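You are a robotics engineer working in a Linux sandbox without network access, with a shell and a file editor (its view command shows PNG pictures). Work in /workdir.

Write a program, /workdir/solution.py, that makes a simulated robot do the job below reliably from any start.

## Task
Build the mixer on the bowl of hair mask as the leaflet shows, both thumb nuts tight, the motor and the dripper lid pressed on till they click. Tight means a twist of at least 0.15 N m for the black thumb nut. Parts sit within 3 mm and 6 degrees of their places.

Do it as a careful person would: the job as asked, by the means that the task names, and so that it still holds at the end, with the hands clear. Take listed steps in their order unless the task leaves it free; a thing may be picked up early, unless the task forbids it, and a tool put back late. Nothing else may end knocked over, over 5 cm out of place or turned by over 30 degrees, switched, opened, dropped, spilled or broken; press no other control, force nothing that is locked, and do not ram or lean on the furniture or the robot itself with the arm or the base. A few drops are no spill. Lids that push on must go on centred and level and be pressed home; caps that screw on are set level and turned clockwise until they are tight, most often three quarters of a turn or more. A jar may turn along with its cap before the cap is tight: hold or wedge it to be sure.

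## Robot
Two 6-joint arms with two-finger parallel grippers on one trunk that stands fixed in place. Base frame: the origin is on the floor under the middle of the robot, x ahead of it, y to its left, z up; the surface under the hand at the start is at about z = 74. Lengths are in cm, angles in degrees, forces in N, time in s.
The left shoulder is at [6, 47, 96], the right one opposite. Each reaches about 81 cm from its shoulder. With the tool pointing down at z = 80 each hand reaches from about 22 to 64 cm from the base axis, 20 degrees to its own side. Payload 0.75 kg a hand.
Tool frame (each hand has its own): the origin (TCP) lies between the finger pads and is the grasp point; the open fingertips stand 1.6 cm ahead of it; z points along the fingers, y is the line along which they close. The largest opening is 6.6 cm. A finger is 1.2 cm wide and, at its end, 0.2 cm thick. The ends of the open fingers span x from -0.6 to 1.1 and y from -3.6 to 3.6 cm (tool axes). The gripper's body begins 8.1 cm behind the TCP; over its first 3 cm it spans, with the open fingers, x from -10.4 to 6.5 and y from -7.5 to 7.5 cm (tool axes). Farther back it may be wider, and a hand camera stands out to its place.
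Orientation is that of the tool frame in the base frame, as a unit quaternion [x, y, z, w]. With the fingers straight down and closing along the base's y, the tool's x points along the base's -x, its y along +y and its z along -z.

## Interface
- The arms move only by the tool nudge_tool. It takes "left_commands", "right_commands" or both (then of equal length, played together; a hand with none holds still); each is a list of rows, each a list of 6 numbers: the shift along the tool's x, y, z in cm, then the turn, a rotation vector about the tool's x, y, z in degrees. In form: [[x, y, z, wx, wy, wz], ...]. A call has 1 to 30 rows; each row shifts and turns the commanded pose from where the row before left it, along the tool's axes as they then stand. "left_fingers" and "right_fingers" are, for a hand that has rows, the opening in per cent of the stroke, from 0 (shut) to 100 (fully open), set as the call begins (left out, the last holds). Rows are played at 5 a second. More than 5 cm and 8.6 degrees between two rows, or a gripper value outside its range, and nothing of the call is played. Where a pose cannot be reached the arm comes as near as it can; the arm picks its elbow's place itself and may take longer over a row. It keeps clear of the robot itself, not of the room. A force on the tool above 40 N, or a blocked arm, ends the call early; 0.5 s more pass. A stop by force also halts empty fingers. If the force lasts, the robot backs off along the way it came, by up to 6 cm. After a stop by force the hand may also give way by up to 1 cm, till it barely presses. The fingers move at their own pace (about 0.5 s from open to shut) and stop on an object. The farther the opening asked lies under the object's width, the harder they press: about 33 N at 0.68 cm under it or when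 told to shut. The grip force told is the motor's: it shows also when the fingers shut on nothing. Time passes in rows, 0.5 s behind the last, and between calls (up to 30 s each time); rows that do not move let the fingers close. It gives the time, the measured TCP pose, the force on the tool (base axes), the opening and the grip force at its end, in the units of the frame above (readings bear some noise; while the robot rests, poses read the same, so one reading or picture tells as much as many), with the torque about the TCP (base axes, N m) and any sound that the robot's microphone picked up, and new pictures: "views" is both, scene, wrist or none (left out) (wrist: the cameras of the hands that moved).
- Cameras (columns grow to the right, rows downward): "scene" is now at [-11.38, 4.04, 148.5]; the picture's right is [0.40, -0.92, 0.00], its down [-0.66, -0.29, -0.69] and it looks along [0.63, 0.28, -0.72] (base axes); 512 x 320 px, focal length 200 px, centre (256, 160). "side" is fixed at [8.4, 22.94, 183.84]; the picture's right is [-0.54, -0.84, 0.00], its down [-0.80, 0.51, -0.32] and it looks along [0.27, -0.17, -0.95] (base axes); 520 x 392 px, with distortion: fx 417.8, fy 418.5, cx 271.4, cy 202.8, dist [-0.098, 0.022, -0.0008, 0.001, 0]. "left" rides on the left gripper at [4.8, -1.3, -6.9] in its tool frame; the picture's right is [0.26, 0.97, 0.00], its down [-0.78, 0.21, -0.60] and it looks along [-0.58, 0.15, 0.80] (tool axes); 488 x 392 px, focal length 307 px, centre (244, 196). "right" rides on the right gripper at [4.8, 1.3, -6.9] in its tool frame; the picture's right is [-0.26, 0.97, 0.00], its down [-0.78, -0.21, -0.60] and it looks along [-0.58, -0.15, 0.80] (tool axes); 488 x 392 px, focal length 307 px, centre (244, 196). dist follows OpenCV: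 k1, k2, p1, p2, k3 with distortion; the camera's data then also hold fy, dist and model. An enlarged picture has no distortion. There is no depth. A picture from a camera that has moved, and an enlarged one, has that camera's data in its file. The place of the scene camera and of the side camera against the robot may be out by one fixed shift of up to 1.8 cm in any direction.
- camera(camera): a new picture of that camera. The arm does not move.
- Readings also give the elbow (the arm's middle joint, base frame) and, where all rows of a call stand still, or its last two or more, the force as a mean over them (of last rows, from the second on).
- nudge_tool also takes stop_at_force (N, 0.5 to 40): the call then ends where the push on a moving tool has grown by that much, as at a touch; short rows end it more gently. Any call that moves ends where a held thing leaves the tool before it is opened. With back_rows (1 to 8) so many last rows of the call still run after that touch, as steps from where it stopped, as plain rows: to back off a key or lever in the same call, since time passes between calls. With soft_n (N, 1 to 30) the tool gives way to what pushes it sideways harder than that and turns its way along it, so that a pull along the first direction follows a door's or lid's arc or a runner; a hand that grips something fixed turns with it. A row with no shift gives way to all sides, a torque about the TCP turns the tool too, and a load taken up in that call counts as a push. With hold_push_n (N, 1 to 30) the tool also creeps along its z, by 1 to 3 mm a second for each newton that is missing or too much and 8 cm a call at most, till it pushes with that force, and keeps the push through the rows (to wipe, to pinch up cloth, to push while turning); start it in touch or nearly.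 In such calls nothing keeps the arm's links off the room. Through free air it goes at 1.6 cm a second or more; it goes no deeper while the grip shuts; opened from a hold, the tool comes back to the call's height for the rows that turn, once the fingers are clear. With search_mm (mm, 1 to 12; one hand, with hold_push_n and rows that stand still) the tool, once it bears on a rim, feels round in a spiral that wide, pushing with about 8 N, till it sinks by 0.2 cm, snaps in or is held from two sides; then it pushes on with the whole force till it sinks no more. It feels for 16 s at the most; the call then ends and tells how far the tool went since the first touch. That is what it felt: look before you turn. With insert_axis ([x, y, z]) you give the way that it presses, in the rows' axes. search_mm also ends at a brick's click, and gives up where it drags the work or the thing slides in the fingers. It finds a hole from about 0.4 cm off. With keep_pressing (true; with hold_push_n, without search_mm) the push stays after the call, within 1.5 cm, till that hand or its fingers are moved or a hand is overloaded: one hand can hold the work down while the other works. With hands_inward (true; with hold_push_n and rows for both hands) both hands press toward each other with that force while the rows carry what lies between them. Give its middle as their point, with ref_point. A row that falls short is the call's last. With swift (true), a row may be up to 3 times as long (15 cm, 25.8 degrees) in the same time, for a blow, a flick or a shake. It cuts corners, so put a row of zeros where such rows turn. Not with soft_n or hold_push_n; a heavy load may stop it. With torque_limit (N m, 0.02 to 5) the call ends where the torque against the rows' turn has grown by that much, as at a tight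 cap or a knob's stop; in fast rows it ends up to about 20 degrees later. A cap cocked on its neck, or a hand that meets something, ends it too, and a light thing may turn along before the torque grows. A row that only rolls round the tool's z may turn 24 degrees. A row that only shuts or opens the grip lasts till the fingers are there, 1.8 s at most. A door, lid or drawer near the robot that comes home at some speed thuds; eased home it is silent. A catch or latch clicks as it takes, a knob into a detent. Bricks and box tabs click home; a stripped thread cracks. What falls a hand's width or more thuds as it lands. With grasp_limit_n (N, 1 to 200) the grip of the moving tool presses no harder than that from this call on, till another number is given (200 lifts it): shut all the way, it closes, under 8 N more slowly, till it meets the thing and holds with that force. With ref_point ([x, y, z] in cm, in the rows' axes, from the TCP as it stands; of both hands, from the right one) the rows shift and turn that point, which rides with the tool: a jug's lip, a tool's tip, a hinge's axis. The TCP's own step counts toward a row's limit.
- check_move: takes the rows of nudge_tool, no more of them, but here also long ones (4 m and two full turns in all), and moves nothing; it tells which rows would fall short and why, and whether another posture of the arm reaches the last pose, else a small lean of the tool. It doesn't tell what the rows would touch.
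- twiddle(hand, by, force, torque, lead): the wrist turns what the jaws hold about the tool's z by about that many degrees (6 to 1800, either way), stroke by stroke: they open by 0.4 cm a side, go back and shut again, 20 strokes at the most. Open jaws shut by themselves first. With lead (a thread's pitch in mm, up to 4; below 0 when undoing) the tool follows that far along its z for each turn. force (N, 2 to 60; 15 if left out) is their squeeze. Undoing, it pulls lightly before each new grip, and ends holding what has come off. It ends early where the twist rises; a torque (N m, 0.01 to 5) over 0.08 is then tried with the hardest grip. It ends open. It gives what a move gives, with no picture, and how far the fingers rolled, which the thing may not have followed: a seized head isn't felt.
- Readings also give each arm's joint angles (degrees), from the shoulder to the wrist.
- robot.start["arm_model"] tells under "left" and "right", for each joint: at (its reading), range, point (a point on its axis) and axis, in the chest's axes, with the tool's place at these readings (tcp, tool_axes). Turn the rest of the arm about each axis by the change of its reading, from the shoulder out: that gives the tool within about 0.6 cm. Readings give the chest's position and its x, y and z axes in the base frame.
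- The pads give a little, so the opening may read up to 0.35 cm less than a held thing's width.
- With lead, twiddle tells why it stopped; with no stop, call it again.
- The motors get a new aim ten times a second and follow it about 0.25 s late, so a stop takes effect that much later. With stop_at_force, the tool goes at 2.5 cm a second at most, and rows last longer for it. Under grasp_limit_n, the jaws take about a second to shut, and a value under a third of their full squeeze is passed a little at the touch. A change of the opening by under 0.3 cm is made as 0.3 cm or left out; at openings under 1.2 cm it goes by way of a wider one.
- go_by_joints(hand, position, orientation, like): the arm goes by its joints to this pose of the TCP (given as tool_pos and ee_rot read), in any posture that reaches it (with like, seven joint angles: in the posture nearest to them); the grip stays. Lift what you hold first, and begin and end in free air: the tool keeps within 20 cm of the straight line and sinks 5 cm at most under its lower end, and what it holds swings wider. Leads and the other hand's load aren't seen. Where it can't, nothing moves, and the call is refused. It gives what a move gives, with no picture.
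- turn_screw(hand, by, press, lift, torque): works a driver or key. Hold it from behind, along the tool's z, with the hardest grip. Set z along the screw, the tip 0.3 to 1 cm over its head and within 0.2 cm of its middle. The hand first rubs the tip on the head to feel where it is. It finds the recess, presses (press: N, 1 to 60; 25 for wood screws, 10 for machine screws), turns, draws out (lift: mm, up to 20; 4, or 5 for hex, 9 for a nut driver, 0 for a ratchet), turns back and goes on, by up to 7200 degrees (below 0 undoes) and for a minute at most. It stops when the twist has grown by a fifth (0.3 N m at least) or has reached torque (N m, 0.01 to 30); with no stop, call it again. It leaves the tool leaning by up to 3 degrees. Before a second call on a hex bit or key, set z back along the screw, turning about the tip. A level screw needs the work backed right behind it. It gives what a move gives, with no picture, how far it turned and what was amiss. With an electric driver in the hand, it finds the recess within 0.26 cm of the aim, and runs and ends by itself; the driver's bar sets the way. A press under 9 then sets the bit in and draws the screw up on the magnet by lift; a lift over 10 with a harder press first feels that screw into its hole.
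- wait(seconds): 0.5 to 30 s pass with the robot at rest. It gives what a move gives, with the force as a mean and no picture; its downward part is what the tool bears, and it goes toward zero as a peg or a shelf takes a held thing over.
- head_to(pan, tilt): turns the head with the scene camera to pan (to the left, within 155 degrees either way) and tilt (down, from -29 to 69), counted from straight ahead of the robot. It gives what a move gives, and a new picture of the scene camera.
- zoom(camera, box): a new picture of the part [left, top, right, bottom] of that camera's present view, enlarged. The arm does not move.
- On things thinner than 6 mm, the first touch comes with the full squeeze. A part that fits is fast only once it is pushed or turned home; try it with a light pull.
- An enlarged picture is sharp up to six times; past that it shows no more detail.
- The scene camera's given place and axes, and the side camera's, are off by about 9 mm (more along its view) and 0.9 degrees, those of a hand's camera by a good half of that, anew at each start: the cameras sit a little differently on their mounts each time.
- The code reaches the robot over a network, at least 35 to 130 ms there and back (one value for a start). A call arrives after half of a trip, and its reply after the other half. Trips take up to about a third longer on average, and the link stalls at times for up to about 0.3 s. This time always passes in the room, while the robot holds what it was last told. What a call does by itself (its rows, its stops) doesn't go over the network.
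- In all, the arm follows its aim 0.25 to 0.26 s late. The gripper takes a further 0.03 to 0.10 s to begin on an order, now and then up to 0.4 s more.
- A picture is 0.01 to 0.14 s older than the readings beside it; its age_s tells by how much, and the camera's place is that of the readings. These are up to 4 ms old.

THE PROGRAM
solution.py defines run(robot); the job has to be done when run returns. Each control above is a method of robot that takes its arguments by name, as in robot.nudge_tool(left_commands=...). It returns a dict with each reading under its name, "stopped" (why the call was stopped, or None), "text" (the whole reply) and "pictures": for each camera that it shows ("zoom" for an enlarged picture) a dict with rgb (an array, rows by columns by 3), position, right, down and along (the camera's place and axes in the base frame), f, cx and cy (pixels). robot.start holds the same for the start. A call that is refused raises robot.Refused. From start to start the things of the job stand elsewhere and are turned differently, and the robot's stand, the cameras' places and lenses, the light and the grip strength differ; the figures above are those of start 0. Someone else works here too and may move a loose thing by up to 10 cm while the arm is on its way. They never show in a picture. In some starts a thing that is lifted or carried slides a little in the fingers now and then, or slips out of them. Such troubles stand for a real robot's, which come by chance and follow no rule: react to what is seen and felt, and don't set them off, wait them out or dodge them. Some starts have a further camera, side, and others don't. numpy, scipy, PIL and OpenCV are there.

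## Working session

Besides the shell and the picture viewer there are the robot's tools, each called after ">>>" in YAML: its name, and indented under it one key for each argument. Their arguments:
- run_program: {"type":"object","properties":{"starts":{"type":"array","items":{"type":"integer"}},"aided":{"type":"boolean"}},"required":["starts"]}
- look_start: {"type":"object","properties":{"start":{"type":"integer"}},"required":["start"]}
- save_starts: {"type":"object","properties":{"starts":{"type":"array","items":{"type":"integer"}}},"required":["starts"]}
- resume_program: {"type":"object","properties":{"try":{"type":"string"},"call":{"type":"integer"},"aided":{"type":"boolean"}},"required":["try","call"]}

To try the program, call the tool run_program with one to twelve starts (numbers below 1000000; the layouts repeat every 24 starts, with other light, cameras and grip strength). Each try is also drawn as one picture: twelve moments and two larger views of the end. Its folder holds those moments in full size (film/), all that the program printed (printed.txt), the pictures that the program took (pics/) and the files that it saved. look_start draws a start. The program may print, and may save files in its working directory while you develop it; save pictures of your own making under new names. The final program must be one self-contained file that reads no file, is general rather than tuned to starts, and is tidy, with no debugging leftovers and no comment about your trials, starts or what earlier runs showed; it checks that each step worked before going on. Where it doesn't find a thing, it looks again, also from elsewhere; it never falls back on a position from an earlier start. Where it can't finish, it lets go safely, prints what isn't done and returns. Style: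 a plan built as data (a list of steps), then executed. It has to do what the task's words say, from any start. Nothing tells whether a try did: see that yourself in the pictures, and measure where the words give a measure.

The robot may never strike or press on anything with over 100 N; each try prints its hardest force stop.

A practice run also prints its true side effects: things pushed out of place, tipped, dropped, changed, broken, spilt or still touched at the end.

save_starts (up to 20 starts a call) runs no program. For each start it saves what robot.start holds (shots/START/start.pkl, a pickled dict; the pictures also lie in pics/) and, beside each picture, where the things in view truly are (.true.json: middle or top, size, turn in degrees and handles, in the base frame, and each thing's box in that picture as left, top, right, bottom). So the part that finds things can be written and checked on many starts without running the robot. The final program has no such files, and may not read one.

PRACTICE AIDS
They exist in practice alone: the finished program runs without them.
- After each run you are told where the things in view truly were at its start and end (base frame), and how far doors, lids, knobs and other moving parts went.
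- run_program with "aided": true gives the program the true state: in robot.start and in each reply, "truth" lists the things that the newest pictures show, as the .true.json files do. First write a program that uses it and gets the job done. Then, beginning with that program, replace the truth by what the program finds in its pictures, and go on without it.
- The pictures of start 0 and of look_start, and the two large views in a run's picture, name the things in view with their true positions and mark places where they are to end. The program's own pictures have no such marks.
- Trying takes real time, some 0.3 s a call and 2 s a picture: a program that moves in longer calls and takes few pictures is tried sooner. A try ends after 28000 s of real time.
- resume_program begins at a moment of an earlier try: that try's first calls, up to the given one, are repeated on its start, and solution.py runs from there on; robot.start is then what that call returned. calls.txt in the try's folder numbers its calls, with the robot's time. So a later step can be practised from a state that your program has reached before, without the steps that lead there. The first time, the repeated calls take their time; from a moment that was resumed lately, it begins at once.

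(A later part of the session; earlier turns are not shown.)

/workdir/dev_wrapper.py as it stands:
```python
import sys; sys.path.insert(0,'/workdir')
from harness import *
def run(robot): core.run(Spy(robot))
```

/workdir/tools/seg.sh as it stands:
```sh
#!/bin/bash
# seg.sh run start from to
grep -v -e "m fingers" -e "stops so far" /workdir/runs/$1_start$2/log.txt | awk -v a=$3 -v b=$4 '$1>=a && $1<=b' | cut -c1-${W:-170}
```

```bash
cd /workdir && grep -e "nuts on lid" -e "tighten at" -e STEP -e MISHAP -e "fingers left" -e "fingers right" -e "roll " runs/050_start72/log.txt | awk '$1>505' | cut -c1-60 | head -120
```

```text
 506   roll 312 at 155 T 0.05 F 11 ('l lid', [46.6, 19.1, 84
 513   fingers left 0 -> 2.06 31.7
 515     nuts on lid [-63]
 516     nuts on lid [-167]
 516   roll 312 at 155 T 0.05 F 12 ('l lid', [46.6, 19.1, 84
 523   fingers left 0 -> 2.06 31.7
 525     nuts on lid [-13]
 526     nuts on lid [-104]
 526   roll 312 at 146 T -0.12 F 1 ('l lid', [46.5, 19.1, 84
 527    tighten at 148 T 0.18 F 5 ('l lid', [46.6, 19.0, 84.
 528    tighten at 150 T 0.18 F 6 ('l lid', [46.8, 19.0, 84.
 529     nuts on lid [-107]
 529    tighten at 154 T 0.20 F 9 ('l lid', [46.8, 19.0, 84.
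 530     nuts on lid [-109]
 530    tighten at 156 T 0.25 F 0 ('l lid', [46.8, 19.0, 84.
 531     nuts on lid [-111]
 531    tighten at 159 T 0.31 F 6 ('l lid', [46.8, 19.0, 84.
 532     nuts on lid [-113]
 532    tighten at 162 T 0.28 F 11 ('l lid', [46.8, 19.0, 84
 533     nuts on lid [-115]
 533    tighten at 164 T 0.30 F 10 ('l lid', [46.8, 19.0, 84
 535   fingers left 3.4 -> 3.45 0.0
 538 STEP thumb nut 2
 553   fingers right 0 -> 2.06 31.6
 560   fingers right 3.2 -> 3.25 0.0
 574   fingers left 0 -> 2.09 32.1
 588   roll 312 at 156 T -0.01 F 11 ('l lid', [46.7, 19.1, 8
 591   fingers left 3.4 -> 3.39 0.1
 594 STEP thumb nut 2 tight
 600   fingers left 0 -> 2.06 32.1
 602   roll 312 at 155 T 0.02 F 11 ('l lid', [46.7, 19.1, 84
 609   fingers left 0 -> 2.06 32.0
 611   roll 312 at 155 T 0.01 F 10 ('l lid', [46.7, 19.1, 84
 617   fingers left 0 -> 2.09 31.7
 619   roll 312 at 156 T 0.08 F 15 ('l lid', [46.7, 19.1, 84
 626   fingers left 0 -> 2.03 32.1
 628   roll 312 at 155 T 0.01 F 15 ('l lid', [46.7, 19.1, 84
 634   fingers left 0 -> 2.09 31.8
 636     nuts on lid [-62, -115]
 637     nuts on lid [-166, -115]
 637   roll 312 at 156 T 0.11 F 13 ('l lid', [46.6, 19.1, 84
 644   fingers left 0 -> 2.06 31.8
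 646     nuts on lid [-14, -115]
 647     nuts on lid [-108, -114]
 647   roll 312 at 142 T -0.16 F 2 ('l lid', [46.8, 19.0, 84
 648    tighten at 143 T 0.06 F 5 ('l lid', [46.8, 19.0, 84.
 649    tighten at 146 T 0.14 F 5 ('l lid', [46.7, 19.0, 84.
 650    tighten at 148 T 0.26 F 5 ('l lid', [46.5, 19.1, 84.
 651     nuts on lid [-110, -114]
 651    tighten at 151 T 0.25 F 3 ('l lid', [46.6, 19.1, 84.
 652     nuts on lid [-112, -114]
 652    tighten at 154 T 0.31 F 9 ('l lid', [46.6, 19.1, 84.
 653    tighten at 157 T 0.29 F 11 ('l lid', [46.6, 19.1, 84
 654     nuts on lid [-114, -115]
 654    tighten at 160 T 0.32 F 6 ('l lid', [46.6, 19.1, 84.
 655    tighten at 163 T 0.31 F 10 ('l lid', [46.6, 19.1, 84
 656    tighten at 167 T 0.30 F 8 ('l lid', [46.6, 19.1, 84.
 658   fingers left 3.4 -> 3.39 0.1
 661 STEP thumb nut 1 still tight
 668   fingers left 0 -> 2.06 31.9
 670    tighten at -155 T 0.33 F 9 ('l lid', [46.6, 19.0, 84
 671    tighten at -152 T 0.33 F 12 ('l lid', [46.7, 19.0, 8
 674   fingers left 3.4 -> 3.39 0.0
 677 STEP lid square on the bowl
 689   fingers left 0 -> 5.05 32.1
 692   fingers left 6.2 -> 6.15 0.0
 706   fingers left 0 -> 5.05 32.5
 709   fingers left 6.2 -> 6.15 0.0
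```

```bash
cd /workdir && W=200 tools/seg.sh 049 72 522 540; sed -n 524,537p runs/049_start72/calls.txt; python3 - <<'E'
import json,glob
for f in sorted(glob.glob('/workdir/runs/049_start72/pics/*.json'))[:0]: print(f)
E
ls runs/049_start72/pics | grep -c true
```

```text
 523   settle [ 0.02 -0.05  0.29  0.11 -0.   -0.01]
 524   fingers left 0 -> 2.09 32.6
 525   press 7 F [7.6, -6.0, 16.1] at [ 0.04 -0.05  0.28 -0.11 -0.14 -0.  ]
 527    ! nudge_tool stopped in row 15 (left hand): the torque grew by the amount asked; the commanded pose is now the measured one []
 527   roll 312 at 152 T -0.11 F 1 ('l lid', [46.6, 19.1, 84.7], -101.0, 0) ('b nut', [45.9, 13.6, 87.6], 149.0, 0)
 528    tighten at 153 T 0.08 F 0 ('l lid', [46.7, 19.1, 84.7], -103.0, 0)
 529    tighten at 156 T 0.21 F 4 ('l lid', [46.8, 19.0, 84.7], -105.0, 0)
 530    tighten at 159 T 0.25 F 7 ('l lid', [46.8, 19.0, 84.7], -105.0, 0)
 531    tighten at 161 T 0.32 F 9 ('l lid', [46.9, 19.0, 84.7], -105.0, 0)
 532    tighten at 164 T 0.24 F 7 ('l lid', [46.9, 19.0, 84.7], -105.0, 0)
 534   fingers left 3.4 -> 3.42 0.0
 536   m l lid score 0.40 seen 61 step [ 0.19 -0.06  0.03  0.1  -0.45 -0.23] chi 5 true [ 0.16 -0.53  0.11] tilt 0.6/0
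 536   m l lid score 0.45 seen 55 step [ 0.22 -0.05  0.03 -0.18 -0.27 -5.88] chi 3 true [ 0.19 -0.52  0.12] tilt 0.6/0
 536   m FAIL l cover score 0.27 seen 147 step [ 0.05 -0.05  0.1  -0.72  0.15 -0.94] chi 11 true [ 0.21 -0.34  0.  ] tilt 0.9/0
 537   m l thumb nut score 0.60 seen 211 step [-0.15  0.01  0.01 -0.66  0.12 -0.65] chi 3 true [ 0.32 -0.58  0.22] tilt 0.9/0
 537 SEAT thumb nut [0.02 0.18 0.59]
 537 CHECKPOINT thumb nut 1 tight call 537 real 423 cpu 8 robot 960.4
 537 STEP thumb nut 2
 538  travel left [  38.   18.   79.  -11.   72. -137.] short -0.5
 540   m l lid score 0.53 seen 206 step [ 0.05  0.   -0.04 -0.09  0.14 -2.2 ] chi 8 true [ 0.18 -0.54  0.11] tilt 0.6/0
 540   m l cover score 0.72 seen 266 step [-0.   -0.07 -0.05 -0.16 -0.63  0.26] chi 17 true [ 0.21 -0.45  0.03] tilt 0.6/0
 540   m l thumb nut score 0.70 seen 167 step [0.06 0.01 0.   0.29 0.05 0.07] chi 3 true [ 0.23 -0.56  0.07] tilt 0.7/0
 540  travel left [-20. -15. 100.   0.  85. -90.] short -0.5
524 934.1 s nudge_tool
525 935.5 s nudge_tool
526 944.1 s nudge_tool
527 948.1 s nudge_tool
528 949.7 s nudge_tool
529 951.3 s nudge_tool
530 952.9 s nudge_tool
531 954.5 s nudge_tool
532 956.0 s nudge_tool
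533 957.4 s nudge_tool
534 958.6 s nudge_tool
535 960.4 s nudge_tool
536 960.4 s zoom
537 961.2 s zoom
0
```

```bash
cd /workdir && ls runs/049_start72/m | grep -e nut | awk -F_ '$1>500 && $1<700' | tr '\n' ' '; grep -n -A8 "^NUT" src/c_parts.py
```

```text
0503_thumbnut.jpg 0512_thumbnut.jpg 0521_thumbnut.jpg 0537_thumbnut.jpg 0540_thumbnut.jpg 0546_thumbnut.jpg 0548_thumbnut.jpg 0556_thumbnut.jpg 0558_thumbnut.jpg 0568_thumbnut.jpg 0571_thumbnut.jpg 0577_thumbnut.jpg 0582_thumbnut.jpg 0587_thumbnut.jpg 0595_thumbnut.jpg 0596_thumbnut.jpg 0600_thumbnut.jpg 0608_thumbnut.jpg 0616_thumbnut.jpg 0624_thumbnut.jpg 0633_thumbnut.jpg 0642_thumbnut.jpg 0658_thumbnut.jpg 0659_thumbnut.jpg 0664_thumbnut.jpg 0689_thumbnut.jpg 0690_thumbnut.jpg 0692_thumbnut.jpg 70:NUT = Kind("thumb nut", Shape(
71-    Lathe([(0.328, 0.1, 0.5), (0.44, 0, 0.5), (0.717, 0, 1), (0.717, 0.706, 0.5), (0.98, 0.706, 0.3), (1.08, 0.81, 0.7), (1.08, 2.0, 1),
72-           (0.328, 2.0, 1)], "black")),
73-    bands=((1.09, 0.81, 2.0), (0.717, 0, 0.7)), finest=50, rests=(0, 90, 180))
74-MOTOR = Kind("motor", Shape(
75-    Lathe([(0, 0.8, 0), (1.09, 0.8, 0), (1.09, 0, 0.7), (2.045, 0, 0.5), (2.2, 0.155, 0.7), (2.2, 6.21, 0), (0, 6.21, 0)], "cream"),
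76-    Lathe([(0, 6.21, 0), (2.2, 6.21, 1), (2.2, 7.4, 1), (0, 7.4, 0)], "green"),
77-    Lathe([(0, 7.4, 0), (2.2, 7.4, 0), (2.2, 8.78, 0.3), (1.774, 9.4, 0.5), (0, 9.4, 0)], "cream"),
78-    Lathe([(0, 9.4, 0), (1.084, 9.4, 1), (1.084, 9.7, 0.7), (0, 9.8, 0)], "green")),
```

```bash
cd /workdir && cat > solution.py <<'E'
import sys; sys.path.insert(0,'/workdir')
def show(tag,r):
    print(tag,r['time_s'],[(t['name'][-5:],t['centre'],t['yaw']) for t in r.get('truth',[]) if t['name'] in('bowl lid','black thumb nut') and t['centre'][2]>80],r['left_ft_torque'],r['left_force'],r['left_finger_gap'],r['left_joint angles'][-1] if 'left_joint angles' in r else [k for k in r if 'joint' in k])
def run(robot):
    show('start',robot.start)
    show('wait',robot.wait(seconds=0.5))
    show('open',robot.nudge_tool(left_commands=[[0,0,0,0,0,-1],[0,0,0,0,0,-1],[0]*6,[0]*6],left_fingers=51.5))
    show('up',robot.nudge_tool(left_commands=[[0,0,-0.5,0,0,0]]*6))
    for k in range(4): show('wait',robot.wait(seconds=30))
E
```

```text
(no output)
```

>>> resume_program:
  try: "049_start72"
  call: 532
  aided: true

```text
start 72: the program ran to its end; ended at 1083 s after 7 calls; force stops 0; side effects: none; picture: runs/051_start72/film.png
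truly, at the start (base frame, cm): mixer bowl middle [46.6, 18.9, 78.4], turned -99.0 degrees; wire beater middle [34.2, 56.9, 80.0], turned -25.0 degrees; grey bush middle [27.9, 43.2, 74.9], turned -39.0 degrees; orange gear middle [33.9, -25.6, 75.4], turned 122.0 degrees; wire beater middle [35.0, 37.4, 80.0], turned -135.0 degrees; grey bush middle [41.6, 59.8, 75.5], turned -95.0 degrees; orange gear middle [57.8, -23.9, 75.6], turned 105.0 degrees; bowl lid middle [50.5, 39.6, 77.5], turned 78.0 degrees; blue gear middle [37.4, -6.7, 76.1], turned 91.0 degrees; gear cover middle [45.4, -6.2, 77.2], turned -92.0 degrees; oil dripper middle [57.8, 2.2, 77.1], turned 139.0 degrees; red drip pin middle [57.3, -18.1, 78.7], turned -92.0 degrees; black thumb nut middle [55.7, -14.8, 75.8], turned -109.0 degrees; black thumb nut middle [37.0, -1.3, 75.8], turned -4.0 degrees; cordless motor middle [47.2, -23.2, 77.0], turned 74.0 degrees; dripper lid middle [60.6, -12.2, 75.5], turned -97.0 degrees
truly, at the end (base frame, cm): mixer bowl middle [46.7, 18.9, 78.4], turned -99.0 degrees; bowl lid middle [46.9, 19.0, 84.7], turned -105.0 degrees; blue gear middle [50.1, 16.8, 85.5], turned 86.0 degrees; gear cover middle [48.5, 18.5, 85.8], turned -104.0 degrees; oil dripper middle [57.8, 2.2, 77.1], turned 139.0 degrees; red drip pin middle [57.3, -18.1, 78.7], turned -92.0 degrees; black thumb nut middle [55.7, -14.8, 75.8], turned -109.0 degrees; black thumb nut middle [45.8, 13.5, 87.6], turned 139.0 degrees; cordless motor middle [48.0, -21.6, 77.0], turned 64.0 degrees; dripper lid middle [60.6, -12.2, 75.5], turned -97.0 degrees; parts board middle [46.5, -11.7, 77.3], turned -92.0 degrees; leaflet middle [76.8, 19.3, 87.3], turned -84.0 degrees; parts board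 middle [44.6, 50.5, 75.4], turned -91.0 degrees
start 956.0 [('l lid', [46.9, 19.0, 84.7], -105.0), ('b nut', [45.8, 13.6, 87.6], 140.0)] [0.04, 0.14, 0.26] [-1.5, 0.8, 7.0] 2.03 -164.0
wait 957.1 [('l lid', [46.9, 19.0, 84.7], -105.0), ('b nut', [45.8, 13.6, 87.6], 139.0)] [0.13, 0.15, 0.24] [-1.9, 1.8, 7.7] 2.03 -164.3
open 958.9 [('l lid', [46.9, 19.0, 84.7], -105.0), ('b nut', [45.8, 13.5, 87.6], 139.0)] [-0.05, 0.05, -0.04] [-0.8, 0.9, 3.4] 3.42 -163.9
up 960.7 [('l lid', [46.9, 19.0, 84.7], -105.0), ('b nut', [45.8, 13.5, 87.6], 139.0)] [-0.24, -0.25, 0.0] [0.0, -0.7, -6.8] 3.42 -163.8
wait 991.2 [('l lid', [46.9, 19.0, 84.7], -105.0), ('b nut', [45.8, 13.5, 87.6], 139.0)] [-0.03, -0.03, -0.01] [3.1, -2.4, -1.8] 3.42 -163.8
wait 1021.8 [('l lid', [46.9, 19.0, 84.7], -105.0), ('b nut', [45.8, 13.5, 87.6], 139.0)] [-0.03, -0.03, -0.02] [0.7, -1.2, -1.8] 3.42 -163.8
wait 1052.4 [('l lid', [46.9, 19.0, 84.7], -105.0), ('b nut', [45.8, 13.5, 87.6], 139.0)] [0.03, 0.03, 0.0] [0.9, -1.3, 0.0] 3.42 -163.8
wait 1082.9 [('l lid', [46.9, 19.0, 84.7], -105.0), ('b nut', [45.8, 13.5, 87.6], 139.0)] [0.01, -0.02, 0.01] [0.4, -0.4, -0.7] 3.42 -163.8
```

```bash
cd /workdir && W=170 tools/seg.sh 049 72 540 592 | grep -v "  m [lr] " ; sed -n 534,540p runs/049_start72/calls.txt; ls runs/049_start72/film
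```

```text
 540  travel left [-20. -15. 100.   0.  85. -90.] short -0.5
 541  travel right [28. 47. 51. 17. 76. 90.] short -0.3
 543   spot motor [ 48.12 -22.21  77.01] tilt 89 true [ 0.12 -0.61  0.01] 90 [0.63 0.63 0.26]
 543   spot dripper lid [ 61.03 -12.8   75.06] tilt 13 true [ 0.43 -0.6  -0.44] 0 [0.63 0.63 0.59]
 543   spot thumb nut [ 55.83 -15.44  75.8 ] tilt 0 true [ 0.13 -0.64  0.  ] 0 [0.68 0.68 0.39]
 544  travel right [  9.  45.  63.  51.  71. 117.] short -0.1
 546   m FAIL r thumb nut score 0.16 seen 187 step [ 0.05 -0.06  0.48 -0.99  1.33  4.45] chi 3 true [ 0.18 -0.71  0.22] tilt 168.7/0
 546   m FAIL r thumb nut score 0.22 seen 249 step [-0.07  0.1   0.67  0.01 -0.03 -0.03] chi 2 true [ 0.23 -0.68  0.08] tilt 88.7/0
 546   m FAIL r thumb nut score 0.20 seen 253 step [-0.53  0.74  0.73  1.12  2.8  17.11] chi 10 true [ 0.6  -1.32  0.24] tilt 100.0/0
 546   m FAIL r thumb nut score 0.17 seen 177 step [ 0.06 -0.08  0.45 -1.2   1.64  5.46] chi 2 true [ 0.17 -0.69  0.23] tilt 168.6/0
 546 IDENT thumb nut [ 55.81 -15.4   75.81] tilt 0 true [ 0.11 -0.6   0.01] 0
 546 PICK right thumb nut pitch 15 w 2.18 at [ 55.81 -15.4   75.81]
 546  travel right [ 37.  55.  51. -12.  69.  81.] short -0.1
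 552   settle [-0.03  0.03 -0.04 -0.06  0.03  0.32]
 554   fingers right 0 -> 2.03 32.1
 556 STAGE right [36.  -0.5 74.8]
 556  travel right [57. 41. 79.  2. 45. 10.] short -0.0
 560   settle [-0.01 -0.02  0.02  0.18  0.1   0.02]
 562   fingers right 3.2 -> 3.25 0.0
 563  travel right [57. 38. 67.  3. 76.  2.] short -0.4
 565   spot thumb nut [36.07 -0.32 75.8 ] tilt 0 true [ 0.17 -0.52  0.  ] 0 [0.68 0.67 0.41]
 566  travel right [ 43.  38.  67.  18.  76. -75.] short -0.1
 568   m FAIL r thumb nut score 0.23 seen 251 step [-0.31 -0.32  0.97  0.83  0.7  -1.78] chi 4 true [ 0.48 -0.13  0.12] tilt 92.2/0
 568   m FAIL r thumb nut score 0.24 seen 254 step [ -0.22  -0.02   1.36   2.01   5.2  -11.52] chi 8 true [ 0.07 -0.79  0.11] tilt 91.8/0
 568   m FAIL r thumb nut score 0.26 seen 341 step [ -0.01   0.57  -0.51  -0.46  -3.73 -22.48] chi 7 true [ 0.07 -0.79  0.11] tilt 91.8/0
 568   m FAIL r thumb nut score 0.22 seen 250 step [ 0.2   0.33 -0.17  4.09  3.87 10.3 ] chi 3 true [ 0.3 -0.7  0.2] tilt 97.5/0
 568   m FAIL r thumb nut score 0.23 seen 330 step [ 0.35 -1.12  0.31 -8.53 14.71 13.67] chi 17 true [-0.38  0.37  0.09] tilt 87.9/0
 568   m FAIL r thumb nut score 0.19 seen 254 step [  0.51  -0.94  -0.4   -3.53   5.94 -18.79] chi 9 true [-0.38  0.37  0.09] tilt 87.9/0
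 568 IDENT thumb nut [36.05 -0.35 75.79] tilt 0 true [ 0.15 -0.55 -0.01] 0
 568 PICK left thumb nut pitch 0 w 2.18 at [36.05 -0.35 75.79]
 568  travel right [ -5. -15. 100.   0.  85. -76.] short -0.3
 569  travel left [58. 52. 57. -2. 72.  6.] short -0.4
 573   settle [-0.04 -0.06  0.01 -0.23  0.13  0.06]
 575   fingers left 0 -> 2.09 32.2
 577  travel left [29. 28. 78. -2. 74.  9.] short -0.2
 579 FIT left thumb nut 2 pitch 0
 581   settle [ 0.02  0.03 -0.04 -0.09  0.09  0.02]
 585   settle [-0.02 -0.03 -0.05  0.1   0.16 -0.08]
 586   nut off [0.12 0.82 0.22]
 586   nut off [0.12 0.82 0.22]
 586   nut off [0.12 0.82 0.22]
 586   sink to 0.62 at 0.82 aside [0. 0.] off [ 0.11  0.05  0.    0.06 -0.21 -0.06] F [-0.2, -0.5, 5.6] gap 2.09
 588   nut off [0.23 0.8  0.4 ]
 589   press 7 F [2.5, -1.9, 12.1] at [ 0.03 -0.   -0.06  0.02 -0.04 -0.19]
 590   roll 312 at 156 T 0.02 F 9 ('l lid', [46.7, 19.1, 84.7], -106.0, 0) ('b nut', [48.6, 24.2, 88.1], -158.0, 0) ('b nut', [45.6, 13.7, 87.6], 167.0, 0)
534 958.6 s nudge_tool
535 960.4 s nudge_tool
536 960.4 s zoom
537 961.2 s zoom
538 962.1 s go_by_joints
539 964.1 s nudge_tool
540 964.2 s zoom
00_774s.png
01_817s.png
02_910s.png
03_959s.png
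04_1009s.png
05_1065s.png
06_1184s.png
07_1248s.png
08_1313s.png
09_1383s.png
10_1535s.png
11_1591s.png
```

```bash
cd /workdir; cat > solution.py <<'E'
def run(robot):
    r=robot.start
    print(r['time_s'],[(t['name'][-5:],t['centre'],t['yaw']) for t in r.get('truth',[]) if t['name'] in('bowl lid','black thumb nut') and t['centre'][2]>80])
E
```

```text
(no output)
```

>>> resume_program:
  try: "049_start72"
  call: 540
  aided: true

```text
start 72: the program ran to its end; ended at 964 s after 0 calls; force stops 0; side effects: none; picture: runs/052_start72/film.png
truly, at the start (base frame, cm): mixer bowl middle [46.6, 18.9, 78.4], turned -99.0 degrees; wire beater middle [34.2, 56.9, 80.0], turned -25.0 degrees; grey bush middle [27.9, 43.2, 74.9], turned -39.0 degrees; orange gear middle [33.9, -25.6, 75.4], turned 122.0 degrees; wire beater middle [35.0, 37.4, 80.0], turned -135.0 degrees; grey bush middle [41.6, 59.8, 75.5], turned -95.0 degrees; orange gear middle [57.8, -23.9, 75.6], turned 105.0 degrees; bowl lid middle [50.5, 39.6, 77.5], turned 78.0 degrees; blue gear middle [37.4, -6.7, 76.1], turned 91.0 degrees; gear cover middle [45.4, -6.2, 77.2], turned -92.0 degrees; oil dripper middle [57.8, 2.2, 77.1], turned 139.0 degrees; red drip pin middle [57.3, -18.1, 78.7], turned -92.0 degrees; black thumb nut middle [55.7, -14.8, 75.8], turned -109.0 degrees; black thumb nut middle [37.0, -1.3, 75.8], turned -4.0 degrees; cordless motor middle [47.2, -23.2, 77.0], turned 74.0 degrees; dripper lid middle [60.6, -12.2, 75.5], turned -97.0 degrees
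truly, at the end (base frame, cm): mixer bowl middle [46.7, 18.9, 78.4], turned -99.0 degrees; bowl lid middle [46.9, 19.0, 84.7], turned -105.0 degrees; blue gear middle [50.1, 16.8, 85.5], turned 86.0 degrees; gear cover middle [48.5, 18.5, 85.8], turned -104.0 degrees; oil dripper middle [57.8, 2.2, 77.1], turned 139.0 degrees; red drip pin middle [57.3, -18.1, 78.7], turned -92.0 degrees; black thumb nut middle [55.7, -14.8, 75.8], turned -109.0 degrees; black thumb nut middle [45.8, 13.6, 87.6], turned 140.0 degrees; cordless motor middle [48.0, -21.6, 77.0], turned 64.0 degrees; dripper lid middle [60.6, -12.2, 75.5], turned -97.0 degrees; leaflet middle [76.8, 19.3, 87.3], turned -84.0 degrees; parts board middle [44.6, 50.5, 75.4], turned -91.0 degrees; parts board middle [46.5, -11.7, 77.3], turned -92.0 degrees
964.2 [('l lid', [46.9, 19.0, 84.7], -105.0), ('b nut', [45.8, 13.6, 87.6], 140.0)]
```

```bash
cd /workdir && rm -rf src_053 && cp -r src src_053 && cp dev_wrapper.py solution.py && df -h . | tail -1
```

```text
/dev/vda        252G  6.9G   75G   9% /
```

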